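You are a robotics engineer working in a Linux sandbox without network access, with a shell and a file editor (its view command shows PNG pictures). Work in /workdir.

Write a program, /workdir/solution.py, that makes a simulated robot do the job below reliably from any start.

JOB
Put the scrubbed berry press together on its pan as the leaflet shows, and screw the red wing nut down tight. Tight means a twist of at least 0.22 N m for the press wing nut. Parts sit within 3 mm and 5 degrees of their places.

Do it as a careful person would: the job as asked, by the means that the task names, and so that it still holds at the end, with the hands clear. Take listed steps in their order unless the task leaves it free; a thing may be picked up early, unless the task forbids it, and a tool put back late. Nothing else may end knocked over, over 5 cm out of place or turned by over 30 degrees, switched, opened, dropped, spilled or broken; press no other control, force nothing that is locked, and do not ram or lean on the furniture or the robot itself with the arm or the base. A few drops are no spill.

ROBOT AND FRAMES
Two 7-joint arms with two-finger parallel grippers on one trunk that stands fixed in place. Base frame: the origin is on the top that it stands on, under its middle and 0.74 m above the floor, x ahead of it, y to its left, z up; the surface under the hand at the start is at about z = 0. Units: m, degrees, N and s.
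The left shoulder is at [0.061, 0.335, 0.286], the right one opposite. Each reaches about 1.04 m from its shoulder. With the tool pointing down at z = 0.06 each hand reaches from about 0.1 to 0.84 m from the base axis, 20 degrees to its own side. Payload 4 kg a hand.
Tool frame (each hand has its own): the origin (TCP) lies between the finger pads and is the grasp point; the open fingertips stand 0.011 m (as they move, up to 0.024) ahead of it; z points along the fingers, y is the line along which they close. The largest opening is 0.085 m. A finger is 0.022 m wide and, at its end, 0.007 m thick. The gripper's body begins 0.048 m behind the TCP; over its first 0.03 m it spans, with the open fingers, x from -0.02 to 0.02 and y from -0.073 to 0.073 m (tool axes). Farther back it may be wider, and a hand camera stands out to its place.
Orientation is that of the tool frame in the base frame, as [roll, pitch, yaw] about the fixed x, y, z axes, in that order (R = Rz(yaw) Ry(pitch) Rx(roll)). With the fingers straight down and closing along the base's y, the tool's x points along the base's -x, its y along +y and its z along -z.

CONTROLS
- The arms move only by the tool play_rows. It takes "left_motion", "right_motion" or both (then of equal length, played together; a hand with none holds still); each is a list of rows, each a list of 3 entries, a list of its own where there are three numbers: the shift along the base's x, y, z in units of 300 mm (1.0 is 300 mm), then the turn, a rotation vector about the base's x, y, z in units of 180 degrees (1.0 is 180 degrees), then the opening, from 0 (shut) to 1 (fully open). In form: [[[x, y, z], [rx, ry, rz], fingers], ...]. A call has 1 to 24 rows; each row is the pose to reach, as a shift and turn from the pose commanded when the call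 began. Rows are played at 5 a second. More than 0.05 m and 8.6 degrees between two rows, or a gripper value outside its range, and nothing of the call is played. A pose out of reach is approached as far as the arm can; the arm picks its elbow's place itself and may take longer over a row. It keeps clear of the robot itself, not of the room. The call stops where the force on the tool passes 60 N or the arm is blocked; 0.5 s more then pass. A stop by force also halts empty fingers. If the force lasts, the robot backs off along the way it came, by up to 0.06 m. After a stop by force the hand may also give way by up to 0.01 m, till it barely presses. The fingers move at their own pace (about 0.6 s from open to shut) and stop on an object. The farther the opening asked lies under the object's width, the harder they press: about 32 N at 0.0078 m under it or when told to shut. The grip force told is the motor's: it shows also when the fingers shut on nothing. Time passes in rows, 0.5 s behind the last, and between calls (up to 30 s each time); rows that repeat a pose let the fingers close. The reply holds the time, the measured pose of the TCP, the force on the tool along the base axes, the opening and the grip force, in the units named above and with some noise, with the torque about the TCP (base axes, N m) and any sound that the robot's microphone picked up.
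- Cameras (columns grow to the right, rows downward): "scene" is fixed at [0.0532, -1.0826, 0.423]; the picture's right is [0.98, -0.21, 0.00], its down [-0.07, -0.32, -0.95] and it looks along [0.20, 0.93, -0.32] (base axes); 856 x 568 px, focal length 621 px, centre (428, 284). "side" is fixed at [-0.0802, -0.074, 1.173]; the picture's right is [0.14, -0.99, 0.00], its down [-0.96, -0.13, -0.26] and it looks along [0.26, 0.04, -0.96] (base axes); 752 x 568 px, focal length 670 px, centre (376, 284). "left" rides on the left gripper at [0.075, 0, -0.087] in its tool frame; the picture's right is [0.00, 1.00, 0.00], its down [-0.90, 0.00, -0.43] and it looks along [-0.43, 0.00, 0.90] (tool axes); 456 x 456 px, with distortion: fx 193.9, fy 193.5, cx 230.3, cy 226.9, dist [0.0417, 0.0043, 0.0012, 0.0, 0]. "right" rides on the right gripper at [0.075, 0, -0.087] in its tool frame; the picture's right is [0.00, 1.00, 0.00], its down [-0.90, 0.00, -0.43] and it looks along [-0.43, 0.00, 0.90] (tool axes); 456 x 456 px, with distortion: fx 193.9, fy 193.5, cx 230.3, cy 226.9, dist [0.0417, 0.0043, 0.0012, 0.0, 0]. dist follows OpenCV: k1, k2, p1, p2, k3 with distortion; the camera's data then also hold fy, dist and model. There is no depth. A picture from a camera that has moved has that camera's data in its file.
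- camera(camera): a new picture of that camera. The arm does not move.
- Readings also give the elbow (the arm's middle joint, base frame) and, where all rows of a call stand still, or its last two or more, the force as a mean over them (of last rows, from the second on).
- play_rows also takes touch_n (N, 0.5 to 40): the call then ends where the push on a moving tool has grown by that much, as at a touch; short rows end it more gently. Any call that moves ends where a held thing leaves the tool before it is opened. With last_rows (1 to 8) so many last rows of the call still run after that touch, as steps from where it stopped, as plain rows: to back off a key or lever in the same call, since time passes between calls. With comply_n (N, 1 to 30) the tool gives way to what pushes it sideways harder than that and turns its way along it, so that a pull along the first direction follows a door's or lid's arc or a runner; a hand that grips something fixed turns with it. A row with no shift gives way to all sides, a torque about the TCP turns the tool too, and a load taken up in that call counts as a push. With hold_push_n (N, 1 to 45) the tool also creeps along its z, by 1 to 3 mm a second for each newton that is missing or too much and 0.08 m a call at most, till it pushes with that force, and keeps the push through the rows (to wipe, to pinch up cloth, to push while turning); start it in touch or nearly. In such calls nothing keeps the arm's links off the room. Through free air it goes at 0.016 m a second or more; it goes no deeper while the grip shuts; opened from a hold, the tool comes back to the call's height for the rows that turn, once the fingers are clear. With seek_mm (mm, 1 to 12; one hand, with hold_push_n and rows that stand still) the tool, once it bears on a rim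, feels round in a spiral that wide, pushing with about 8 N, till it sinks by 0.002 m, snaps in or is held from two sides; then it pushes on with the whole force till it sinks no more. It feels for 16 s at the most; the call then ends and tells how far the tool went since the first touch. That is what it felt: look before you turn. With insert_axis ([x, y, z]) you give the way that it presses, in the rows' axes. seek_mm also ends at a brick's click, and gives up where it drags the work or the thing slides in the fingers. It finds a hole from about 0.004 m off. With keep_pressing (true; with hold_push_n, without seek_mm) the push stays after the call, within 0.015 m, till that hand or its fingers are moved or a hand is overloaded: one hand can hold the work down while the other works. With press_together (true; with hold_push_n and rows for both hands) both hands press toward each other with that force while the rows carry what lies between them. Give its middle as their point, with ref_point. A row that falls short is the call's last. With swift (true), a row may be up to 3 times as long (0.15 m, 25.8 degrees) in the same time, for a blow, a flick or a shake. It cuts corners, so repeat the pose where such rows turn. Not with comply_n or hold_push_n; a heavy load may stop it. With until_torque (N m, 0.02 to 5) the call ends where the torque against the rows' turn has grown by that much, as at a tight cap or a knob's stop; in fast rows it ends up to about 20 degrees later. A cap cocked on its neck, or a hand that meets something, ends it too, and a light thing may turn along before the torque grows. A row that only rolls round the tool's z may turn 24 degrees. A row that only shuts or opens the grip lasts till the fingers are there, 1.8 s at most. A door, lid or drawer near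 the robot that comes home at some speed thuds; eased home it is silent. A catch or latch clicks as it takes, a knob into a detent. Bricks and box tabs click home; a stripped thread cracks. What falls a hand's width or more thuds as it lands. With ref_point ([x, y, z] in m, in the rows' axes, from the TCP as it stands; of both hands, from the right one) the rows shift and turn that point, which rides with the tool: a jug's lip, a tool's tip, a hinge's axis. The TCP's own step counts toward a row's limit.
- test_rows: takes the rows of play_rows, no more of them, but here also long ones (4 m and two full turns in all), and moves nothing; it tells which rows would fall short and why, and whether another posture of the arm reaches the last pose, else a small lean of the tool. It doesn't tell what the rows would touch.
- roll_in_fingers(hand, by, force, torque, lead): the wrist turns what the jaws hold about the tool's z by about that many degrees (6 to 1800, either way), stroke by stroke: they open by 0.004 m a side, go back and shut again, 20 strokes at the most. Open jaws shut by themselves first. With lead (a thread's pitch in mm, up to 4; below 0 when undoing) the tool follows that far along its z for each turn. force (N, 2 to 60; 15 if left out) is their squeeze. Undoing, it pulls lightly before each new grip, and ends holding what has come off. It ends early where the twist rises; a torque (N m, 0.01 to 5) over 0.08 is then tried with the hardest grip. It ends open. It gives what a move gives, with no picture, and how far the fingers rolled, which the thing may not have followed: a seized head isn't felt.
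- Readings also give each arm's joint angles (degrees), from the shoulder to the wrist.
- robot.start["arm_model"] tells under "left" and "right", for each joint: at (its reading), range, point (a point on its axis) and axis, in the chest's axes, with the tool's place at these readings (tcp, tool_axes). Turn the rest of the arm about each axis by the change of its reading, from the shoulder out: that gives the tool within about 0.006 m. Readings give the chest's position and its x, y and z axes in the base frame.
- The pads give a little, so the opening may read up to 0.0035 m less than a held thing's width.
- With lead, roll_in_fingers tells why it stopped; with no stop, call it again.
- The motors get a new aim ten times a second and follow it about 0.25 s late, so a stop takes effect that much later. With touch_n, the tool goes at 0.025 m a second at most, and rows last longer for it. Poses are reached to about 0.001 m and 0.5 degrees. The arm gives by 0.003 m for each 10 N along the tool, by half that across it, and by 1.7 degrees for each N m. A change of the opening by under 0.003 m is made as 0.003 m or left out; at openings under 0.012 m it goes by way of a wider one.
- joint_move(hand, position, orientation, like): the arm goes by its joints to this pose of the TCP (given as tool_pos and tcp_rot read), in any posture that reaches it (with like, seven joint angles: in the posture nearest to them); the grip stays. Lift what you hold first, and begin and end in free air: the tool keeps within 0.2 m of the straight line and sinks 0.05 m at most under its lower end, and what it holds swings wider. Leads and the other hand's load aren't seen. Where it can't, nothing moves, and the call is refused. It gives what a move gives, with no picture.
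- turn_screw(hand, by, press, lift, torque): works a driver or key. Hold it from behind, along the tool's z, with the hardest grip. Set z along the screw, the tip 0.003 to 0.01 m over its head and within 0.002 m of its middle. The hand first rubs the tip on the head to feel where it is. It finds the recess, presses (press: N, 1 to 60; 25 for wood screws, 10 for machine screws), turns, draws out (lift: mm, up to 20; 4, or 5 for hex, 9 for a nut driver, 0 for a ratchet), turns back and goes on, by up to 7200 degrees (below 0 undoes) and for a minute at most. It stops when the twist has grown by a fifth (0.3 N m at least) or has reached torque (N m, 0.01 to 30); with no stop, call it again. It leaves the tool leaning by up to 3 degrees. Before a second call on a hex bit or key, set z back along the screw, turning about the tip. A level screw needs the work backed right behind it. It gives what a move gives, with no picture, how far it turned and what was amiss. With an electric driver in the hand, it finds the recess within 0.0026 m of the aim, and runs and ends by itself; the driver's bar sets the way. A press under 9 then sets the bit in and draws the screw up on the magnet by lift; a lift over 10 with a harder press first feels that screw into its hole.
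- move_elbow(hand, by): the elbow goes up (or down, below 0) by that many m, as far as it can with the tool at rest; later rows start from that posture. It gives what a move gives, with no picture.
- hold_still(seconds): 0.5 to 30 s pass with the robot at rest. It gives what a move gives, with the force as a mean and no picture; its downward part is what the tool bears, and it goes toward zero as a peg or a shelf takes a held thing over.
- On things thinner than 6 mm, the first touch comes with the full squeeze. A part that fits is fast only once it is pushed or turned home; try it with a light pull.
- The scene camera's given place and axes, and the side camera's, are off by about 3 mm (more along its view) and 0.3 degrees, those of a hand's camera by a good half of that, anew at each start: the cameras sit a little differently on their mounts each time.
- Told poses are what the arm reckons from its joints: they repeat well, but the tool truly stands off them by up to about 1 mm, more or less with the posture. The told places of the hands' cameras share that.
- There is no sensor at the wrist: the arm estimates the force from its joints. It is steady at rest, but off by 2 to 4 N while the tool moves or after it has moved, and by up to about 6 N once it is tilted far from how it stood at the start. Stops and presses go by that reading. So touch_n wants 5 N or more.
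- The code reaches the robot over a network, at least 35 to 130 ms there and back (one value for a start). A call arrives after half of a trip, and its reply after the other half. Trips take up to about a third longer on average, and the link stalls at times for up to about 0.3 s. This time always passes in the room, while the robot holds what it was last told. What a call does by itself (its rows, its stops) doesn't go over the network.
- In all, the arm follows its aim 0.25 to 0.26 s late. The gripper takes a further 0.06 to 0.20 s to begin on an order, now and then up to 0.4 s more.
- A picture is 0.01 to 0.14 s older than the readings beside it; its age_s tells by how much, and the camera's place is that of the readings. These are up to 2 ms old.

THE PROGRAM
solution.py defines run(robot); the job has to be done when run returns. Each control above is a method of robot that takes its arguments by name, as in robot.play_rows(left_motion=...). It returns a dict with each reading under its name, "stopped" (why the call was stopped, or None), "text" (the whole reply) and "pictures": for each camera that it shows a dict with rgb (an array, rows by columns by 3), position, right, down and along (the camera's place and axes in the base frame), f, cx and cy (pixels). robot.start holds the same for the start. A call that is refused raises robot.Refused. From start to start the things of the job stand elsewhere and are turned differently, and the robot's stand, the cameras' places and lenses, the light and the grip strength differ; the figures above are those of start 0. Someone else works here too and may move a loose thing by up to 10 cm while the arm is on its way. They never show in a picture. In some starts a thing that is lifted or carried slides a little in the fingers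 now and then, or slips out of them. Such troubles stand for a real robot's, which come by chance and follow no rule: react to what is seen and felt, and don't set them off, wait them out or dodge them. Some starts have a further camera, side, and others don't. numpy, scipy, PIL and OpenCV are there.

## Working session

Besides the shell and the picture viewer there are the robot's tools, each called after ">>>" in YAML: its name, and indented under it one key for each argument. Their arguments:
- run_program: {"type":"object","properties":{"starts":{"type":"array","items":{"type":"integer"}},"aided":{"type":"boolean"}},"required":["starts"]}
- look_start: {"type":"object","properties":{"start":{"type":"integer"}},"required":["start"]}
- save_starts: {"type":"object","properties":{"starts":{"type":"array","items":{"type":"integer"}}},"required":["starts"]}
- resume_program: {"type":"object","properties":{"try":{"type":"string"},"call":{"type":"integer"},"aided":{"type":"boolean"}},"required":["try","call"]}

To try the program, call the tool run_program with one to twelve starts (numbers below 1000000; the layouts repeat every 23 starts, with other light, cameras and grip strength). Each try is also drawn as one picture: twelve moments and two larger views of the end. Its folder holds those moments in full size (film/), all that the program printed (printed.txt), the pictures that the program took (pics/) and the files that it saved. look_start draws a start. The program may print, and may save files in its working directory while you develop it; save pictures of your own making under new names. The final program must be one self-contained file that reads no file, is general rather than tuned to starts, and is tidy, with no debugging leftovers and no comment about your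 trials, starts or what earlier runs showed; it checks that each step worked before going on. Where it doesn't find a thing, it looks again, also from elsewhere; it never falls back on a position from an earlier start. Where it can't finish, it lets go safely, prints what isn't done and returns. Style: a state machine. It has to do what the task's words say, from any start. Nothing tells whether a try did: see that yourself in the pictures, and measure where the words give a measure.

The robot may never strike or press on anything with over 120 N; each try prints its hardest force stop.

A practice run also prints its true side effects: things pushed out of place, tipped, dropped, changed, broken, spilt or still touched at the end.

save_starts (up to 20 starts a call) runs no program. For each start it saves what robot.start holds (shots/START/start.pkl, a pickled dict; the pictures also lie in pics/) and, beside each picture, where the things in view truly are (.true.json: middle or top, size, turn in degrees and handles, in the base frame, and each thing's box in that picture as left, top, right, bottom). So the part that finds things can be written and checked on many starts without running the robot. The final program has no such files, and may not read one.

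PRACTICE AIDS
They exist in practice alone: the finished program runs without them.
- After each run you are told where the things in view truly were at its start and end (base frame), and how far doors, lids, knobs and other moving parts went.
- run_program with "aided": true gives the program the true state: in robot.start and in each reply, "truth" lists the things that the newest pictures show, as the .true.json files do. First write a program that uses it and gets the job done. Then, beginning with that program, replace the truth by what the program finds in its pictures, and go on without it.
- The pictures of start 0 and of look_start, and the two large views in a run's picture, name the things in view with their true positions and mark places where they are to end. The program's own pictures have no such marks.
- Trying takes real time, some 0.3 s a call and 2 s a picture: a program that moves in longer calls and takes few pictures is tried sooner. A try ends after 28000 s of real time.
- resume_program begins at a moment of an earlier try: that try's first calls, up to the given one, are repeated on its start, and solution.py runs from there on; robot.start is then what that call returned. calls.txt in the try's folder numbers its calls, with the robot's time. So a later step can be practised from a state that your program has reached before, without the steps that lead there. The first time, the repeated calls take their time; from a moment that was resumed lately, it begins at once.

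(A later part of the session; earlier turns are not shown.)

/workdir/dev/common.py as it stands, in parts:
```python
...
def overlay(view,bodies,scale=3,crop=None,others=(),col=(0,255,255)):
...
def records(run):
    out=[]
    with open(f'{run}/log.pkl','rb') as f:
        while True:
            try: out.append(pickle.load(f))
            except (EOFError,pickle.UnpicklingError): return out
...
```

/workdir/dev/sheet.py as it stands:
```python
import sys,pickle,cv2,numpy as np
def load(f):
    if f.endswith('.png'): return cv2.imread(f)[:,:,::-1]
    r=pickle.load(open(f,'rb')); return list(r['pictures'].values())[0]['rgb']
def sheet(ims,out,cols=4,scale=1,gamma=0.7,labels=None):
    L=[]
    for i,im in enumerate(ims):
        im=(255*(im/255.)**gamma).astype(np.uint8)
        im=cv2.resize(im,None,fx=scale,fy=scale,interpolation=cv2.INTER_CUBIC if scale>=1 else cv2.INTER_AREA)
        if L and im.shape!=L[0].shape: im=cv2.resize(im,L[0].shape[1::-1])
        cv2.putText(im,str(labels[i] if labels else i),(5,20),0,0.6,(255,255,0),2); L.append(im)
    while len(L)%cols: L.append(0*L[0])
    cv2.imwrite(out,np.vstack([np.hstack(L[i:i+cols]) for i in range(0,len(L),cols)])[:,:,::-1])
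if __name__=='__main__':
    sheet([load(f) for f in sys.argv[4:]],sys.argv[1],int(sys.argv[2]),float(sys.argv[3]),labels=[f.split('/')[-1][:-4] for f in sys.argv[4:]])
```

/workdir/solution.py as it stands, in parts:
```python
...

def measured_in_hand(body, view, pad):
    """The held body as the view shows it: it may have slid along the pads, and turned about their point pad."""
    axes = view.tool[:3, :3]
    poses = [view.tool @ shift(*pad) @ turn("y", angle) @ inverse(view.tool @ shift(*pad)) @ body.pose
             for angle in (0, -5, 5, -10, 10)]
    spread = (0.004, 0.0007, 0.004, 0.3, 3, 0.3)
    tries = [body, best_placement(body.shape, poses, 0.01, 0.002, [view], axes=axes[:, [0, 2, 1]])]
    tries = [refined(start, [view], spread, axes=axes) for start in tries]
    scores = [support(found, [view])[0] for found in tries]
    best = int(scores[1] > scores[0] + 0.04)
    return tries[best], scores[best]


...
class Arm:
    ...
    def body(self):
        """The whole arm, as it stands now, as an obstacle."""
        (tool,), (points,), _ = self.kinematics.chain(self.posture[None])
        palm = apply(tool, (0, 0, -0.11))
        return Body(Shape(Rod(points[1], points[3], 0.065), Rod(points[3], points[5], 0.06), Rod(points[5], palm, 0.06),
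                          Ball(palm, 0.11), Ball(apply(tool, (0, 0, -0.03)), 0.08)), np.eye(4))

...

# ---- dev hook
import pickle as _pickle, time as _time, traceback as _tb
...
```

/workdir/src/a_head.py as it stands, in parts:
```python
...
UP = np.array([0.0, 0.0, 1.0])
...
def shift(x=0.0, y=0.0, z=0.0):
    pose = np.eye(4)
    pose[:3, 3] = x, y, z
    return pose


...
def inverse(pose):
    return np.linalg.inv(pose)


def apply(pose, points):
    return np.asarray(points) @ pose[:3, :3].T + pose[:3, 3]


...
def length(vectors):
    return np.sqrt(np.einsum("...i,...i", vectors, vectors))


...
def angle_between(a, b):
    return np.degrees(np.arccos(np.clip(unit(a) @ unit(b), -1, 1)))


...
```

```bash
cd /workdir && python3 - <<'E'
import sys; sys.path.insert(0,'/workdir/dev')
from common import *
R=records('runs/012_start10')
for i,(n,kw,r) in enumerate(R):
    if i in (60,61,62,63,64): 
        print(i,n,[k for k in r if k not in R[0][2]], r.get('truth'))
print(R[0][2]['truth'][:3] if isinstance(R[0][2]['truth'],list) else R[0][2]['truth'])
E
grep -v '^$' runs/012_start10/printed.txt | awk '/plan strainer/{f=1} f' | head -40 | cut -c1-260
```

```text
60 camera ['taken'] [{'name': 'outlet strainer', 'centre': [0.224, -0.074, 0.095], 'size': [0.029, 0.029, 0.036], 'yaw': -76.0, 'tilt': 1, 'foot_top_z': [0.077, 0.113]}, {'name': 'drain plate', 'centre': [0.172, -0.156, 0.01], 'size': [0.09, 0.09, 0.02], 'yaw': 8.0, 'tilt': 0, 'foot_top_z': [0.0, 0.02]}, {'name': 'wooden press plate', 'centre': [0.241, -0.555, 0.015], 'size': [0.09, 0.09, 0.03], 'yaw': 115.0, 'tilt': 0, 'foot_top_z': [0.0, 0.03]}, {'name': 'spacer block', 'centre': [0.547, -0.33, 0.011], 'size': [0.054, 0.054, 0.022], 'yaw': 154.0, 'tilt': 0, 'foot_top_z': [0.0, 0.022]}, {'name': 'spacer block',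 'centre': [0.297, -0.365, 0.011], 'size': [0.054, 0.054, 0.022], 'yaw': -140.0, 'tilt': 0, 'foot_top_z': [0.0, 0.022]}, {'name': 'spacer block', 'centre': [0.188, -0.379, 0.011], 'size': [0.054, 0.054, 0.022], 'yaw': -70.0, 'tilt': 0, 'foot_top_z': [0.0, 0.022]}, {'name': 'thrust collar', 'centre': [0.43, -0.474, 0.005], 'size': [0.044, 0.044, 0.01], 'yaw': 125.0, 'tilt': 0, 'foot_top_z': [0.0, 0.01]}, {'name': 'oak stave', 'centre': [0.174, 0.215, 0.054], 'size': [0.036, 0.01, 0.095], 'yaw': -91.0, 'tilt': 0, 'foot_top_z': [0.006, 0.101]}, {'name': 'oak stave', 'centre': [0.22, 0.214, 0.054], 'size': [0.036, 0.01, 0.095], 'yaw': -91.0, 'tilt': 0, 'foot_top_z': [0.006, 0.101]}, {'name': 'oak stave', 'centre': [0.266, 0.213, 0.054], 'size': [0.036, 0.01, 0.095], 'yaw': -91.0, 'tilt': 0, 'foot_top_z': [0.006, 0.101]}, {'name': 'oak stave', 'centre': [0.312, 0.212, 0.054], 'size': [0.036, 0.01, 0.095], 'yaw': -91.0, 'tilt': 0, 'foot_top_z': [0.006, 0.101]}, {'name': 'oak stave', 'centre': [0.173, 0.149, 0.054], 'size': [0.036, 0.01, 0.095], 'yaw': -91.0, 'tilt': 0, 'foot_top_z': [0.006, 0.101]}, {'name': 'oak stave', 'centre': [0.219, 0.148, 0.054], 'size': [0.036, 0.01, 0.095], 'yaw': -91.0, 'tilt': 0, 'foot_top_z': [0.006, 0.101]}, {'name': 'oak stave', 'centre': [0.265, 0.147, 0.054], 'size': [0.036, 0.01, 0.095], 'yaw': -91.0, 'tilt': 0, 'foot_top_z': [0.006, 0.101]}, {'name': 'oak stave', 'centre': [0.311, 0.146, 0.054], 'size': [0.036, 0.01, 0.095], 'yaw': -91.0, 'tilt': 0, 'foot_top_z': [0.006, 0.101]}, {'name': 'basket hoop', 'centre': [0.403, 0.333, 0.022], 'size': [0.13, 0.13, 0.044], 'yaw': 87.0, 'tilt': 0, 'foot_top_z': [0.0, 0.044]}]
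61 play_rows ["right joints allow a turn about the tool's z of"] [{'name': 'outlet strainer', 'centre': [0.224, -0.075, 0.082], 'size': [0.029, 0.029, 0.036], 'yaw': -76.0, 'tilt': 0, 'foot_top_z': [0.064, 0.1]}, {'name': 'drain plate', 'centre': [0.172, -0.156, 0.01], 'size': [0.09, 0.09, 0.02], 'yaw': 8.0, 'tilt': 0, 'foot_top_z': [0.0, 0.02]}, {'name': 'wooden press plate', 'centre': [0.241, -0.555, 0.015], 'size': [0.09, 0.09, 0.03], 'yaw': 115.0, 'tilt': 0, 'foot_top_z': [0.0, 0.03]}, {'name': 'spacer block', 'centre': [0.547, -0.33, 0.011], 'size': [0.054, 0.054, 0.022], 'yaw': 154.0, 'tilt': 0, 'foot_top_z': [0.0, 0.022]}, {'name': 'spacer block', 'centre': [0.297, -0.365, 0.011], 'size': [0.054, 0.054, 0.022], 'yaw': -140.0, 'tilt': 0, 'foot_top_z': [0.0, 0.022]}, {'name': 'spacer block', 'centre': [0.188, -0.379, 0.011], 'size': [0.054, 0.054, 0.022], 'yaw': -70.0, 'tilt': 0, 'foot_top_z': [0.0, 0.022]}, {'name': 'thrust collar', 'centre': [0.43, -0.474, 0.005], 'size': [0.044, 0.044, 0.01], 'yaw': 125.0, 'tilt': 0, 'foot_top_z': [0.0, 0.01]}, {'name': 'oak stave', 'centre': [0.174, 0.215, 0.054], 'size': [0.036, 0.01, 0.095], 'yaw': -91.0, 'tilt': 0, 'foot_top_z': [0.006, 0.101]}, {'name': 'oak stave', 'centre': [0.22, 0.214, 0.054], 'size': [0.036, 0.01, 0.095], 'yaw': -91.0, 'tilt': 0, 'foot_top_z': [0.006, 0.101]}, {'name': 'oak stave', 'centre': [0.266, 0.213, 0.054], 'size': [0.036, 0.01, 0.095], 'yaw': -91.0, 'tilt': 0, 'foot_top_z': [0.006, 0.101]}, {'name': 'oak stave', 'centre': [0.312, 0.212, 0.054], 'size': [0.036, 0.01, 0.095], 'yaw': -91.0, 'tilt': 0, 'foot_top_z': [0.006, 0.101]}, {'name': 'oak stave', 'centre': [0.173, 0.149, 0.054], 'size': [0.036, 0.01, 0.095], 'yaw': -91.0, 'tilt': 0, 'foot_top_z': [0.006, 0.101]}, {'name': 'oak stave', 'centre':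 [0.219, 0.148, 0.054], 'size': [0.036, 0.01, 0.095], 'yaw': -91.0, 'tilt': 0, 'foot_top_z': [0.006, 0.101]}, {'name': 'oak stave', 'centre': [0.265, 0.147, 0.054], 'size': [0.036, 0.01, 0.095], 'yaw': -91.0, 'tilt': 0, 'foot_top_z': [0.006, 0.101]}, {'name': 'oak stave', 'centre': [0.311, 0.146, 0.054], 'size': [0.036, 0.01, 0.095], 'yaw': -91.0, 'tilt': 0, 'foot_top_z': [0.006, 0.101]}, {'name': 'basket hoop', 'centre': [0.403, 0.333, 0.022], 'size': [0.13, 0.13, 0.044], 'yaw': 87.0, 'tilt': 0, 'foot_top_z': [0.0, 0.044]}]
62 play_rows ["right joints allow a turn about the tool's z of"] [{'name': 'outlet strainer', 'centre': [0.224, -0.074, 0.082], 'size': [0.029, 0.029, 0.036], 'yaw': -75.0, 'tilt': 1, 'foot_top_z': [0.064, 0.101]}, {'name': 'drain plate', 'centre': [0.172, -0.156, 0.01], 'size': [0.09, 0.09, 0.02], 'yaw': 8.0, 'tilt': 0, 'foot_top_z': [0.0, 0.02]}, {'name': 'wooden press plate', 'centre': [0.241, -0.555, 0.015], 'size': [0.09, 0.09, 0.03], 'yaw': 115.0, 'tilt': 0, 'foot_top_z': [0.0, 0.03]}, {'name': 'spacer block', 'centre': [0.547, -0.33, 0.011], 'size': [0.054, 0.054, 0.022], 'yaw': 154.0, 'tilt': 0, 'foot_top_z': [0.0, 0.022]}, {'name': 'spacer block', 'centre': [0.297, -0.365, 0.011], 'size': [0.054, 0.054, 0.022], 'yaw': -140.0, 'tilt': 0, 'foot_top_z': [0.0, 0.022]}, {'name': 'spacer block', 'centre': [0.188, -0.379, 0.011], 'size': [0.054, 0.054, 0.022], 'yaw': -70.0, 'tilt': 0, 'foot_top_z': [0.0, 0.022]}, {'name': 'thrust collar', 'centre': [0.43, -0.474, 0.005], 'size': [0.044, 0.044, 0.01], 'yaw': 125.0, 'tilt': 0, 'foot_top_z': [0.0, 0.01]}, {'name': 'oak stave', 'centre': [0.174, 0.215, 0.054], 'size': [0.036, 0.01, 0.095], 'yaw': -91.0, 'tilt': 0, 'foot_top_z': [0.006, 0.101]}, {'name': 'oak stave', 'centre': [0.22, 0.214, 0.054], 'size':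 [0.036, 0.01, 0.095], 'yaw': -91.0, 'tilt': 0, 'foot_top_z': [0.006, 0.101]}, {'name': 'oak stave', 'centre': [0.266, 0.213, 0.054], 'size': [0.036, 0.01, 0.095], 'yaw': -91.0, 'tilt': 0, 'foot_top_z': [0.006, 0.101]}, {'name': 'oak stave', 'centre': [0.312, 0.212, 0.054], 'size': [0.036, 0.01, 0.095], 'yaw': -91.0, 'tilt': 0, 'foot_top_z': [0.006, 0.101]}, {'name': 'oak stave', 'centre': [0.173, 0.149, 0.054], 'size': [0.036, 0.01, 0.095], 'yaw': -91.0, 'tilt': 0, 'foot_top_z': [0.006, 0.101]}, {'name': 'oak stave', 'centre': [0.219, 0.148, 0.054], 'size': [0.036, 0.01, 0.095], 'yaw': -91.0, 'tilt': 0, 'foot_top_z': [0.006, 0.101]}, {'name': 'oak stave', 'centre': [0.265, 0.147, 0.054], 'size': [0.036, 0.01, 0.095], 'yaw': -91.0, 'tilt': 0, 'foot_top_z': [0.006, 0.101]}, {'name': 'oak stave', 'centre': [0.311, 0.146, 0.054], 'size': [0.036, 0.01, 0.095], 'yaw': -91.0, 'tilt': 0, 'foot_top_z': [0.006, 0.101]}, {'name': 'basket hoop', 'centre': [0.403, 0.333, 0.022], 'size': [0.13, 0.13, 0.044], 'yaw': 87.0, 'tilt': 0, 'foot_top_z': [0.0, 0.044]}]
63 play_rows ["right joints allow a turn about the tool's z of"] [{'name': 'outlet strainer', 'centre': [0.224, -0.075, 0.083], 'size': [0.029, 0.029, 0.036], 'yaw': -75.0, 'tilt': 1, 'foot_top_z': [0.065, 0.102]}, {'name': 'drain plate', 'centre': [0.172, -0.156, 0.01], 'size': [0.09, 0.09, 0.02], 'yaw': 8.0, 'tilt': 0, 'foot_top_z': [0.0, 0.02]}, {'name': 'wooden press plate', 'centre': [0.241, -0.555, 0.015], 'size': [0.09, 0.09, 0.03], 'yaw': 115.0, 'tilt': 0, 'foot_top_z': [0.0, 0.03]}, {'name': 'spacer block', 'centre': [0.547, -0.33, 0.011], 'size': [0.054, 0.054, 0.022], 'yaw': 154.0, 'tilt': 0, 'foot_top_z': [0.0, 0.022]}, {'name': 'spacer block', 'centre': [0.297, -0.365, 0.011], 'size': [0.054, 0.054, 0.022], 'yaw':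 -140.0, 'tilt': 0, 'foot_top_z': [0.0, 0.022]}, {'name': 'spacer block', 'centre': [0.188, -0.379, 0.011], 'size': [0.054, 0.054, 0.022], 'yaw': -70.0, 'tilt': 0, 'foot_top_z': [0.0, 0.022]}, {'name': 'thrust collar', 'centre': [0.43, -0.474, 0.005], 'size': [0.044, 0.044, 0.01], 'yaw': 125.0, 'tilt': 0, 'foot_top_z': [0.0, 0.01]}, {'name': 'oak stave', 'centre': [0.174, 0.215, 0.054], 'size': [0.036, 0.01, 0.095], 'yaw': -91.0, 'tilt': 0, 'foot_top_z': [0.006, 0.101]}, {'name': 'oak stave', 'centre': [0.22, 0.214, 0.054], 'size': [0.036, 0.01, 0.095], 'yaw': -91.0, 'tilt': 0, 'foot_top_z': [0.006, 0.101]}, {'name': 'oak stave', 'centre': [0.266, 0.213, 0.054], 'size': [0.036, 0.01, 0.095], 'yaw': -91.0, 'tilt': 0, 'foot_top_z': [0.006, 0.101]}, {'name': 'oak stave', 'centre': [0.312, 0.212, 0.054], 'size': [0.036, 0.01, 0.095], 'yaw': -91.0, 'tilt': 0, 'foot_top_z': [0.006, 0.101]}, {'name': 'oak stave', 'centre': [0.173, 0.149, 0.054], 'size': [0.036, 0.01, 0.095], 'yaw': -91.0, 'tilt': 0, 'foot_top_z': [0.006, 0.101]}, {'name': 'oak stave', 'centre': [0.219, 0.148, 0.054], 'size': [0.036, 0.01, 0.095], 'yaw': -91.0, 'tilt': 0, 'foot_top_z': [0.006, 0.101]}, {'name': 'oak stave', 'centre': [0.265, 0.147, 0.054], 'size': [0.036, 0.01, 0.095], 'yaw': -91.0, 'tilt': 0, 'foot_top_z': [0.006, 0.101]}, {'name': 'oak stave', 'centre': [0.311, 0.146, 0.054], 'size': [0.036, 0.01, 0.095], 'yaw': -91.0, 'tilt': 0, 'foot_top_z': [0.006, 0.101]}, {'name': 'basket hoop', 'centre': [0.403, 0.333, 0.022], 'size': [0.13, 0.13, 0.044], 'yaw': 87.0, 'tilt': 0, 'foot_top_z': [0.0, 0.044]}]
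64 play_rows ["right joints allow a turn about the tool's z of"] [{'name': 'outlet strainer', 'centre': [0.224, -0.074, 0.083], 'size': [0.029, 0.029, 0.036], 'yaw': -76.0, 'tilt': 0, 'foot_top_z': [0.065, 0.101]}, {'name': 'drain plate', 'centre': [0.172, -0.156, 0.01], 'size': [0.09, 0.09, 0.02], 'yaw': 8.0, 'tilt': 0, 'foot_top_z': [0.0, 0.02]}, {'name': 'wooden press plate', 'centre': [0.241, -0.555, 0.015], 'size': [0.09, 0.09, 0.03], 'yaw': 115.0, 'tilt': 0, 'foot_top_z': [0.0, 0.03]}, {'name': 'spacer block', 'centre': [0.547, -0.33, 0.011], 'size': [0.054, 0.054, 0.022], 'yaw': 154.0, 'tilt': 0, 'foot_top_z': [0.0, 0.022]}, {'name': 'spacer block', 'centre': [0.297, -0.365, 0.011], 'size': [0.054, 0.054, 0.022], 'yaw': -140.0, 'tilt': 0, 'foot_top_z': [0.0, 0.022]}, {'name': 'spacer block', 'centre': [0.188, -0.379, 0.011], 'size': [0.054, 0.054, 0.022], 'yaw': -70.0, 'tilt': 0, 'foot_top_z': [0.0, 0.022]}, {'name': 'thrust collar', 'centre': [0.43, -0.474, 0.005], 'size': [0.044, 0.044, 0.01], 'yaw': 125.0, 'tilt': 0, 'foot_top_z': [0.0, 0.01]}, {'name': 'oak stave', 'centre': [0.174, 0.215, 0.054], 'size': [0.036, 0.01, 0.095], 'yaw': -91.0, 'tilt': 0, 'foot_top_z': [0.006, 0.101]}, {'name': 'oak stave', 'centre': [0.22, 0.214, 0.054], 'size': [0.036, 0.01, 0.095], 'yaw': -91.0, 'tilt': 0, 'foot_top_z': [0.006, 0.101]}, {'name': 'oak stave', 'centre': [0.266, 0.213, 0.054], 'size': [0.036, 0.01, 0.095], 'yaw': -91.0, 'tilt': 0, 'foot_top_z': [0.006, 0.101]}, {'name': 'oak stave', 'centre': [0.312, 0.212, 0.054], 'size': [0.036, 0.01, 0.095], 'yaw': -91.0, 'tilt': 0, 'foot_top_z': [0.006, 0.101]}, {'name': 'oak stave', 'centre': [0.173, 0.149, 0.054], 'size': [0.036, 0.01, 0.095], 'yaw': -91.0, 'tilt': 0, 'foot_top_z': [0.006, 0.101]}, {'name': 'oak stave', 'centre':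 [0.219, 0.148, 0.054], 'size': [0.036, 0.01, 0.095], 'yaw': -91.0, 'tilt': 0, 'foot_top_z': [0.006, 0.101]}, {'name': 'oak stave', 'centre': [0.265, 0.147, 0.054], 'size': [0.036, 0.01, 0.095], 'yaw': -91.0, 'tilt': 0, 'foot_top_z': [0.006, 0.101]}, {'name': 'oak stave', 'centre': [0.311, 0.146, 0.054], 'size': [0.036, 0.01, 0.095], 'yaw': -91.0, 'tilt': 0, 'foot_top_z': [0.006, 0.101]}, {'name': 'basket hoop', 'centre': [0.403, 0.333, 0.022], 'size': [0.13, 0.13, 0.044], 'yaw': 87.0, 'tilt': 0, 'foot_top_z': [0.0, 0.044]}]
[{'name': 'outlet strainer', 'centre': [0.147, 0.054, 0.018], 'size': [0.029, 0.029, 0.036], 'yaw': 105.0, 'tilt': 0, 'foot_top_z': [0.0, 0.036]}, {'name': 'drain plate', 'centre': [0.172, -0.156, 0.01], 'size': [0.09, 0.09, 0.02], 'yaw': 8.0, 'tilt': 0, 'foot_top_z': [0.0, 0.02]}, {'name': 'wooden press plate', 'centre': [0.241, -0.555, 0.015], 'size': [0.09, 0.09, 0.03], 'yaw': 115.0, 'tilt': 0, 'foot_top_z': [0.0, 0.03]}]
plan strainer [(np.float64(2.02), 'r', 0, 0, np.float64(1.29)), (np.float64(2.26), 'l', 2, 0, np.float64(1.03)), (np.float64(2.32), 'l', 1, 0, np.float64(1.1)), (np.float64(2.41), 'l', 0, 0, np.float64(1.01)), (np.float64(2.51), 'r', 1, 0, np.float64(1.65))]
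   #36 94.2s(116) joint r 0 {'like': [4, 11, -37, 101, 18, 80, -103]} [0.358, -0.2029, 0.298] [173.3, -12.8, -56.6] F [-2.7, 1.3, -0.4] T [0.0, -0.35, 0.15] w 0.0851 0.0 q [6, 10, -34, 100, 18, 80, -102]   
   #37 96.7s(117) joint r 0 {'like': [29, 28, -73, 90, 27, 82, -105]} [0.1466, 0.0555, 0.3097] [179.8, 0.0, 0.1] F [-3.0, 0.4, 1.6] T [0.05, -0.5, 0.06] w 0.0851 0.0 q [30, 27, -71, 90, 26, 82, -104]   
   #38 98.5s(119) play_ r 6  [0.1467, 0.055, 0.1345] [-180.0, 0.1, 0.0] F [-2.1, 1.8, -0.2] T [-0.06, -0.21, -0.04] w 0.0851 0.1 q [38, 39, -59, 110, 40, 56, -116]  {"right joints allow a turn about the tool's z of": [140.0, -320.0]} 
   #39 camera {'camera': 'right'} 
locate strainer [-0.9143 -0.2939  0.      0.      0.      0.    ] 0.53 46
   #40 100.3s(120) play_ r 3  [0.1459, 0.055, 0.1348] [-180.0, 0.0, -0.1] F [-3.0, 2.3, 0.0] T [-0.13, -0.41, 0.07] w 0.0451 0.1 q [38, 38, -59, 110, 40, 56, -116]  {"right joints allow a turn about the tool's z of": [140.0, -320.0]} 
   #41 104.8s(123) play_ r 19 {'touch_n': 8.0} [0.1461, 0.0541, 0.0403] [179.9, 0.0, -0.1] F [-3.3, 1.1, 0.7] T [-0.12, -0.52, 0.1] w 0.0451 0.1 q [46, 47, -47, 115, 52, 42, -126]  {"right joints allow a turn about the tool's z of": [140.0, -320.0]} 
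   #42 camera {'camera': 'right'} 
locate strainer [ 0.3518 -0.7626  0.      0.      0.      0.    ] 0.62 76
   #43 106.0s(125) play_ r 2  [0.1462, 0.0542, 0.0406] [-180.0, 0.0, -0.1] F [-3.2, 1.1, 0.7] T [-0.11, -0.5, 0.1] w 0.0451 0.0 q [46, 47, -47, 115, 52, 42, -126]  {"right joints allow a turn about the tool's z of": [140.0, -320.0]} 
   #44 107.1s(126) play_ r 2  [0.1473, 0.0534, 0.0406] [-180.0, 0.0, -0.1] F [-2.7, 0.7, 0.6] T [0.01, -0.42, 0.17] w 0.0451 0.1 q [46, 46, -47, 115, 52, 42, -126]  {"right joints allow a turn about the tool's z of": [140.0, -320.0]} 
   #45 108.1s(126) play_ r 2  [0.1461, 0.0534, 0.0404] [-180.0, 0.0, -0.1] F [-3.0, 0.7, 0.7] T [0.07, -0.34, 0.13] w 0.0451 0.0 q [46, 46, -47, 115, 52, 42, -126]  {"right joints allow a turn about the tool's z of": [140.0, -320.0]} 
   #46 109.2s(127) play_ r 2  [0.147, 0.0544, 0.0414] [-180.0, 0.0, 0.4] F [-2.7, 0.9, 1.2] T [-0.03, -0.36, 0.04] w 0.0451 0.1 q [46, 47, -47, 115, 52, 43, -125]  {"right joints allow a turn about the tool's z of": [140.0, -320.0]} 
   #47 110.3s(128) play_ r 2  [0.1463, 0.0534, 0.0409] [180.0, 0.0, -0.1] F [-3.7, 0.6, 1.5] T [0.01, -0.57, 0.0] w 0.0451 0.0 q [46, 46, -47, 115, 52, 42, -126]  {"right joints allow a turn about the tool's z of": [140.0, -320.0]} 
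   #48 111.9s(129) play_ r 3  [0.1464, 0.0534, 0.0409] [180.0, 0.0, -0.1] F [-3.6, 0.7, 1.6] T [-0.03, -0.54, 0.01] w 0.0248 30.9 q [46, 46, -47, 115, 52, 42, -126]  {"right joints allow a turn about the tool's z of": [140.0, -320.0]} 
   #49 113.6s(131) play_ r 5  [0.147, 0.0533, 0.0802] [180.0, 0.0, -0.1] F [-2.8, 2.4, 0.5] T [-0.23, -0.34, 0.18] w 0.0248 31.0 q [42, 43, -52, 113, 47, 48, -122]  {"right joints allow a turn about the tool's z of": [140.0, -320.0]} 
   #50 115.5s(133) play_ r 6  [0.146, 0.0527, 0.3105] [180.0, 0.0, 0.0] F [-2.0, 1.6, 0.2] T [-0.06, -0.13, 0.06] w 0.0248 31.1 q [29, 27, -72, 91, 26, 81, -103]  {"right joints allow a turn about the tool's z of": [90.0, -310.0]} 
   #51 121.8s(141) joint r 0 {'like': [6, 19, -78, 98, 18, 78, 3]} [0.1965, -0.012, 0.3194] [-179.8, -1.1, 90.3] F [-2.0, 0.3, 0.6] T [-0.05, -0.21, 0.14] w 0.0248 30.5 q [7, 18, -77, 98, 17, 78, 4]   
   #52 127.8s(147) joint r 0 {'like': [-17, 11, -85, 104, 11, 75, 110]} [0.2236, -0.0746, 0.3102] [179.9, -0.1, 179.8] F [-0.5, 0.4, 1.6] T [-0.08, -0.11, 0.03] w 0.0248 31.3 q [-18, 12, -86, 104, 12, 75, 109]   
   #53 129.7s(149) play_ r 6  [0.2236, -0.0753, 0.1355] [179.9, -0.1, 179.7] F [-2.5, 0.6, 1.8] T [-0.04, -0.32, -0.08] w 0.0248 30.8 q [12, 27, -60, 126, 33, 45, 86]  {"right joints allow a turn about the tool's z of": [350.0, -140.0]} 
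   #54 camera {'camera': 'right'} 
measure strainer [ 0.0758  0.1004  2.528  -0.0104 -0.8699 -0.0001] 0.59 pan [-0.6227  0.3176 -0.0043] [ 0.84 67.  ]
   #55 131.0s(152) play_ r 2  [0.2237, -0.0742, 0.1177] [180.0, -1.0, 179.6] F [-2.2, 2.2, 2.4] T [-0.28, -0.18, -0.1] w 0.0248 31.1 q [14, 30, -57, 126, 36, 43, 84]  {"right joints allow a turn about the tool's z of": [360.0, -140.0]} 
   #56 132.0s(153) play_ r 2  [0.2238, -0.0743, 0.1176] [180.0, -1.0, -179.9] F [-2.1, 2.0, 2.0] T [-0.27, -0.35, 0.0] w 0.0248 31.4 q [14, 30, -57, 126, 36, 43, 85]  {"right joints allow a turn about the tool's z of": [360.0, -140.0]} 
   #57 133.1s(154) play_ r 2  [0.2237, -0.0741, 0.1185] [180.0, -0.5, 179.6] F [-2.2, 1.4, 1.5] T [-0.13, -0.27, 0.03] w 0.0248 30.7 q [14, 29, -57, 126, 36, 43, 84]  {"right joints allow a turn about the tool's z of": [360.0, -140.0]} 
   #58 134.1s(155) play_ r 2  [0.2243, -0.074, 0.1181] [-180.0, -1.0, -179.9] F [-3.1, 0.8, 0.8] T [0.05, -0.41, -0.1] w 0.0248 30.7 q [14, 30, -57, 126, 36, 43, 85]  {"right joints allow a turn about the tool's z of": [360.0, -140.0]} 
   #59 135.2s(156) play_ r 2  [0.2243, -0.074, 0.1181] [180.0, -1.0, 179.6] F [-3.0, 1.1, 0.7] T [-0.01, -0.49, -0.03] w 0.0248 30.8 q [14, 30, -57, 126, 36, 43, 84]  {"right joints allow a turn about the tool's z of": [360.0, -140.0]} 
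   #60 camera {'camera': 'right'} 
measure strainer [ 0.4014 -0.0087 -0.3432 -0.01    0.2241 -0.0001] 0.62 pan [-0.1832 -0.1821  0.0013] [ 0.81 45.  ]
   #61 136.6s(158) play_ r 2  [0.2244, -0.0751, 0.1051] [-179.9, -0.5, 179.7] F [-3.9, 2.4, 0.5] T [-0.14, -0.59, 0.25] w 0.0248 31.0 q [16, 31, -54, 128, 39, 41, 82]  {"right joints allow a turn about the tool's z of": [360.0, -130.0]} 
   #62 137.6s(159) play_ r 2  [0.2247, -0.0742, 0.1052] [-179.9, -0.8, 180.0] F [-4.5, 2.3, 0.1] T [-0.27, -0.66, 0.05] w 0.0248 30.8 q [16, 31, -55, 127, 38, 41, 82]  {"right joints allow a turn about the tool's z of": [360.0, -130.0]} 
   #63 138.7s(160) play_ r 2  [0.2247, -0.0753, 0.1064] [-179.9, -0.8, 180.0] F [-4.0, 2.4, 0.0] T [-0.24, -0.4, 0.03] w 0.0248 30.3 q [16, 31, -55, 127, 38, 41, 83]  {"right joints allow a turn about the tool's z of": [360.0, -130.0]} 
   #64 139.7s(161) play_ r 2  [0.225, -0.0741, 0.1057] [179.9, -0.6, 179.6] F [-3.1, 1.5, 0.3] T [-0.27, -0.26, -0.07] w 0.0248 30.9 q [16, 30, -55, 128, 39, 40, 82]  {"right joints allow a turn about the tool's z of": [360.0, -130.0]} 
   #65 140.8s(162) play_ r 2  [0.2242, -0.0746, 0.1056] [179.9, -0.5, 179.6] F [-2.9, 1.7, 0.8] T [-0.36, -0.44, 0.09] w 0.0248 31.2 q [16, 30, -55, 128, 39, 40, 82]  {"right joints allow a turn about the tool's z of": [360.0, -130.0]} 
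   #66 143.2s(165) play_ r 8 {'touch_n': 8.0} [0.2243, -0.0748, 0.0839] [179.9, -0.5, 179.6] F [-1.1, 0.8, -0.6] T [-0.14, -0.3, 0.19] w 0.0248 30.8 q [20, 33, -50, 129, 43, 37, 78] stopped in row 8 (right hand): the force on the tool changed by as much as was
insert strainer short 0.3 stopped in row 8 (right hand): the force on the tool changed by as much as was asked; the commanded pose now lies on the row's line, as far along as the tool got [-1.1  0.8 -0.6]
   #67 144.6s(166) play_ r 3  [0.2244, -0.0748, 0.0839] [179.9, -0.5, 179.6] F [-1.8, 0.6, -1.1] T [-0.12, -0.24, 0.19] w 0.0333 0.1 q [20, 33, -50, 129, 43, 37, 78]  {"right joints allow a turn about the tool's z of": [360.0, -130.0]} 
   #68 146.1s(167) play_ r 4  [0.224, -0.0744, 0.1242] [179.9, -0.6, -180.0] F [-0.7, 1.9, 1.4] T [-0.28, 0.0, 0.11] w 0.0336 0.1 q [13, 29, -58, 126, 35, 44, 85]  {"right joints allow a turn about the tool's z of": [360.0, -140.0]} 
   #69 147.8s(168) play_ r 5  [0.2246, -0.0741, 0.3095] [179.7, -0.5, -180.0] F [-2.8, 2.4, -0.7] T [-0.16, -0.35, 0.03] w 0.0557 0.0 q [-18, 12, -85, 104, 11, 75, 110]  {"right joints allow a turn about the tool's z of": [290.0, -130.0]} 
```

```bash
cd /workdir && cat >> dev/common.py <<'E'
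def toolpose(r,h):
    T=shift(*r[h+'_tool_pos']); T[:3,:3]=Rotation.from_euler('xyz',r[h+'_tcp_rot'],degrees=True).as_matrix(); return T
E
cat > dev/held.py <<'E'
"""in-hand truth over time (aided runs)"""
from common import *
for run in sys.argv[1:]:
    print('==',run); last=None; i=-1
    for (n,kw,r) in records(run):
        if n=='note': continue
        i+=1
        if not isinstance(r,dict) or 'left_tool_pos' not in r or 'truth' not in r: continue
        for h in('left','right'):
            if r[h+'_grip_force']>10 and r[h+'_gripper_width']>0.002:
                T=toolpose(r,h); t=min(r['truth'],key=lambda t:length(np.array(t['centre'])-T[:3,3]))
                p=apply(inverse(T),t['centre'])*1e3
                if last is None or last[0]!=t['name'] or length(p-last[1])>1.5 or abs(t['tilt']-last[2])>1.5 and last[2]<3:
                    print(i,n[:5],t['name'],np.round(p,1),'tilt',t['tilt'],'z',round(T[2,3],3),'tooltilt',round(angle_between(T[:3,2],-UP)),'w',r[h+'_gripper_width']); last=t['name'],p,t['tilt']
E
python3 dev/held.py runs/012_start0 runs/012_start10 runs/012_start20; grep -v '^$' runs/012_start0/printed.txt | grep '#15[3-8]' | cut -c1-250
```

```text
== runs/012_start0
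52 play_ outlet strainer [-1.5 -0.7 23.4] tilt 0 z 0.041 tooltilt 0 w 0.0243
86 play_ drain plate [-6.1  0.9 21.3] tilt 0 z 0.028 tooltilt 50 w 0.0232
122 play_ wooden press plate [-10.8   0.1  24.1] tilt 0 z 0.04 tooltilt 40 w 0.0493
130 play_ wooden press plate [-12.2  -0.3  23.6] tilt 0 z 0.252 tooltilt 40 w 0.0488
157 play_ spacer block [-3.6  0.5 14.8] tilt 0 z 0.025 tooltilt 40 w 0.0525
== runs/012_start10
48 play_ outlet strainer [ 0.6  0.4 22.9] tilt 0 z 0.041 tooltilt 0 w 0.0248
85 play_ drain plate [ 5.9  0.4 21.3] tilt 0 z 0.03 tooltilt 42 w 0.0237
122 play_ wooden press plate [-9.  -0.4 25.5] tilt 0 z 0.04 tooltilt 40 w 0.0496
154 play_ spacer block [-3.4 -0.7 16.1] tilt 0 z 0.026 tooltilt 40 w 0.0536
160 play_ spacer block [-3.5 -0.6 16.1] tilt 2 z 0.235 tooltilt 38 w 0.0536
170 play_ spacer block [-3.3 -0.2 15.8] tilt 0 z 0.114 tooltilt 39 w 0.0536
189 play_ spacer block [-4.6 -1.  14.9] tilt 0 z 0.31 tooltilt 40 w 0.0528
194 play_ spacer block [-4.  -0.9 14.4] tilt 2 z 0.235 tooltilt 38 w 0.0528
198 play_ spacer block [-3.9  0.1 14.7] tilt 0 z 0.136 tooltilt 38 w 0.0528
219 play_ spacer block [-3.5 -0.5 14.8] tilt 2 z 0.235 tooltilt 38 w 0.0536
229 play_ spacer block [-4.1 -0.7 14.5] tilt 0 z 0.158 tooltilt 39 w 0.0536
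241 play_ oak stave [-13.    0.7  49.4] tilt 1 z 0.105 tooltilt 20 w 0.0099
244 joint oak stave [-13.4   1.   49.8] tilt 25 z 0.338 tooltilt 36 w 0.0099
248 play_ oak stave [-11.9  -0.3  50. ] tilt 0 z 0.188 tooltilt 20 w 0.0099
273 play_ oak stave [-16.2   0.4  49.4] tilt 1 z 0.106 tooltilt 20 w 0.0099
279 play_ oak stave [-15.9  -0.3  50.6] tilt 4 z 0.189 tooltilt 16 w 0.0099
== runs/012_start20
48 play_ outlet strainer [-3.5 -0.1 24.9] tilt 0 z 0.043 tooltilt 20 w 0.0248
51 joint outlet strainer [-3.3 -0.  25.3] tilt 32 z 0.31 tooltilt 12 w 0.0248
61 play_ outlet strainer [-3.9  0.2 23.9] tilt 0 z 0.108 tooltilt 20 w 0.0248
   #153 287.5s(296) play_ r 2  [0.4401, -0.3238, 0.0242] [179.9, -40.1, 105.1] F [-1.1, -0.9, 2.6] T [0.0, -0.23, 0.12] w 0.0739 0.0 q [-53, 66, -50, 101, 14, 51, 111]  {"right joints allow a turn about the tool's z of": [360.0, -110.0]} 
   #154 288.5s(296) play_ r 2  [0.4403, -0.3241, 0.0255] [179.9, -40.1, 105.1] F [-1.4, -1.3, 1.8] T [0.1, -0.1, 0.0] w 0.0739 0.0 q [-53, 66, -50, 101, 14, 51, 111]  {"right joints allow a turn about the tool's z of": [350.0, -110.0]} 
   #155 289.4s(297) play_ r 2  [0.4406, -0.323, 0.0244] [-179.8, -39.7, 104.9] F [-1.3, -0.6, 1.9] T [-0.12, -0.09, 0.17] w 0.0739 0.1 q [-52, 65, -49, 101, 14, 51, 110]  {"right joints allow a turn about the tool's z of": [350.0, -110.0]} 
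   #156 290.4s(298) play_ r 2  [0.4402, -0.3238, 0.0246] [179.9, -40.1, 105.1] F [-0.8, -0.8, 1.8] T [-0.06, 0.03, 0.1] w 0.0739 0.0 q [-53, 66, -50, 101, 14, 51, 111]  {"right joints allow a turn about the tool's z of": [360.0, -110.0]} 
   #157 292.0s(299) play_ r 3  [0.4403, -0.3237, 0.0246] [179.9, -40.1, 105.1] F [-0.7, -0.6, 1.8] T [-0.07, 0.06, 0.16] w 0.0525 31.6 q [-53, 66, -50, 101, 14, 51, 111]  {"right joints allow a turn about the tool's z of": [360.0, -110.0]} 
   #158 293.6s(301) play_ r 5  [0.4398, -0.3237, 0.0647] [179.9, -39.9, 105.0] F [-2.3, -0.7, 1.6] T [-0.01, -0.13, -0.05] w 0.0368 2.6 q [-54, 61, -52, 101, 12, 55, 110] stopped in row 5 (right hand): the held thing left the tool; the commanded pose
```

```bash
cd /workdir && cat > dev/replay.py <<'E'
"""Replays a run's log through that run's own program; patch(ns) may wrap its functions."""
import sys,pickle,io,contextlib,types
sys.path.insert(0,'/workdir/dev')
import common
class End(BaseException): pass
class Replay:
    class Refused(Exception): pass
    def __init__(s,run,until=10**9):
        s.R=[r for r in common.records(run) if r[0]!='note']; s.start=s.R[0][2]; s.i=0; s.until=until; s.last=s.start
    def __getattr__(s,name):
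        def call(**kw):
            s.i+=1
            if s.i>=len(s.R) or s.i>s.until: raise End
            n,k,r=s.R[s.i]
            if n!=name: print('DIVERGED',s.i,n,name,file=sys.stderr); raise End
            if isinstance(r,str): raise s.Refused(r)
            s.last=r
            return r
        return call
def replay(run,patch,until=10**9,quiet=True):
    src=open(run+'/solution.py').read().split('# ---- dev hook')[0]
    m=types.ModuleType('sol'); sys.modules['sol']=m; ns=m.__dict__; exec(compile(src,run+'/solution.py','exec'),ns)
    rb=Replay(run,until); patch(ns,rb)
    with contextlib.redirect_stdout(io.StringIO() if quiet else sys.stdout):
        try: ns['run'](rb)
        except (End,ns['Setback']): pass
    return ns,rb
E
cat > /tmp/m.py <<'E'
import sys; sys.path.insert(0,'/workdir/dev')
from common import *
from replay import replay
ims=[];lab=[]
def patch(ns,rb):
    f=ns['measured_in_hand']
    def g(body,view,pad):
        out=f(body,view,pad); ims.append(overlay(view,[out[0]],scale=3,crop=170)); lab.append(rb.i)
        t=min(rb.last['truth'],key=lambda t:length(np.array(t['centre'])-body.middle))
        Ti=inverse(view.tool)
        print(rb.i,t['name'],'exp',np.round(apply(Ti,body.middle)*1e3,1),'fit',np.round(apply(Ti,out[0].middle)*1e3,1),'true',np.round(apply(Ti,t['centre'])*1e3,1),t['tilt'],file=sys.stderr)
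        return out
    ns['measured_in_hand']=g
for s in (20,10): replay(f'runs/012_start{s}',patch)
sel=[0,1,2,6,14,15,16,17]
sheet([ims[i] for i in sel],'v/o.png',cols=4,scale=0.9,labels=[lab[i] for i in sel])
E
python3 /tmp/m.py
```

```text
54 outlet strainer exp [-3.8  0.4 25.4] fit [-5.8 -1.2 27.4] true [-3.8 -2.1 24.2] 0
58 outlet strainer exp [-5.8 -1.2 27.4] fit [-5.8 -1.3 27.4] true [-3.7 -2.2 24.7] 0
54 outlet strainer exp [ 0.2 -0.4 23.4] fit [ 0.5 -0.3 25.9] true [ 0.7 -0.6 23.8] 0
60 outlet strainer exp [ 0.5 -0.3 25.9] fit [ 0.9 -0.4 25.6] true [ 0.3  0.  23.1] 1
90 drain plate exp [ 5.8 -0.  21.4] fit [ 5.2 -0.  22. ] true [ 5.3 -0.3 21.9] 0
96 drain plate exp [ 5.2 -0.  22. ] fit [ 5.3  0.1 21.8] true [ 5.5  0.1 22.2] 1
129 wooden press plate exp [-10.6   0.5  24.2] fit [-8.6 -0.6 26.5] true [-8.3 -0.  25.2] 0
131 wooden press plate exp [-8.6 -0.6 26.5] fit [-8.4 -0.6 26.3] true [-8.1  0.1 25.8] 0
159 spacer block exp [-3.9  0.1 15.7] fit [-2.4 -0.1 16.4] true [-2.7  0.5 15.6] 0
165 spacer block exp [-2.4 -0.1 16.4] fit [-2.4 -0.1 16.5] true [-2.1 -0.1 15.7] 1
193 spacer block exp [-3.8 -0.9 14.9] fit [-3.3 -0.3 15.3] true [-3.3  0.3 14.3] 0
196 spacer block exp [-3.3 -0.3 15.3] fit [-3.4 -0.2 15.4] true [-3.3 -0.3 14.4] 2
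217 spacer block exp [-3.9  0.3 14.7] fit [-3.1 -0.2 15.2] true [-3.1 -0.1 13.9] 0
223 spacer block exp [-3.1 -0.2 15.2] fit [-3.2 -0.2 15.4] true [-3.2  0.2 14.7] 1
247 oak stave exp [-13.   -0.3  49.9] fit [-11.8  -0.   49. ] true [-11.4  -1.   50.1] 0
253 oak stave exp [-11.8  -0.   49. ] fit [-13.5  -0.   52.9] true [-11.   -1.9  49.8] 0
278 oak stave exp [-13.    0.1  51.1] fit [-10.6  -0.   49.5] true [-15.3   1.   50.2] 0
284 oak stave exp [-10.6  -0.   49.5] fit [-13.7  -0.3  51.2] true [-15.1   0.8  50.3] 4
```

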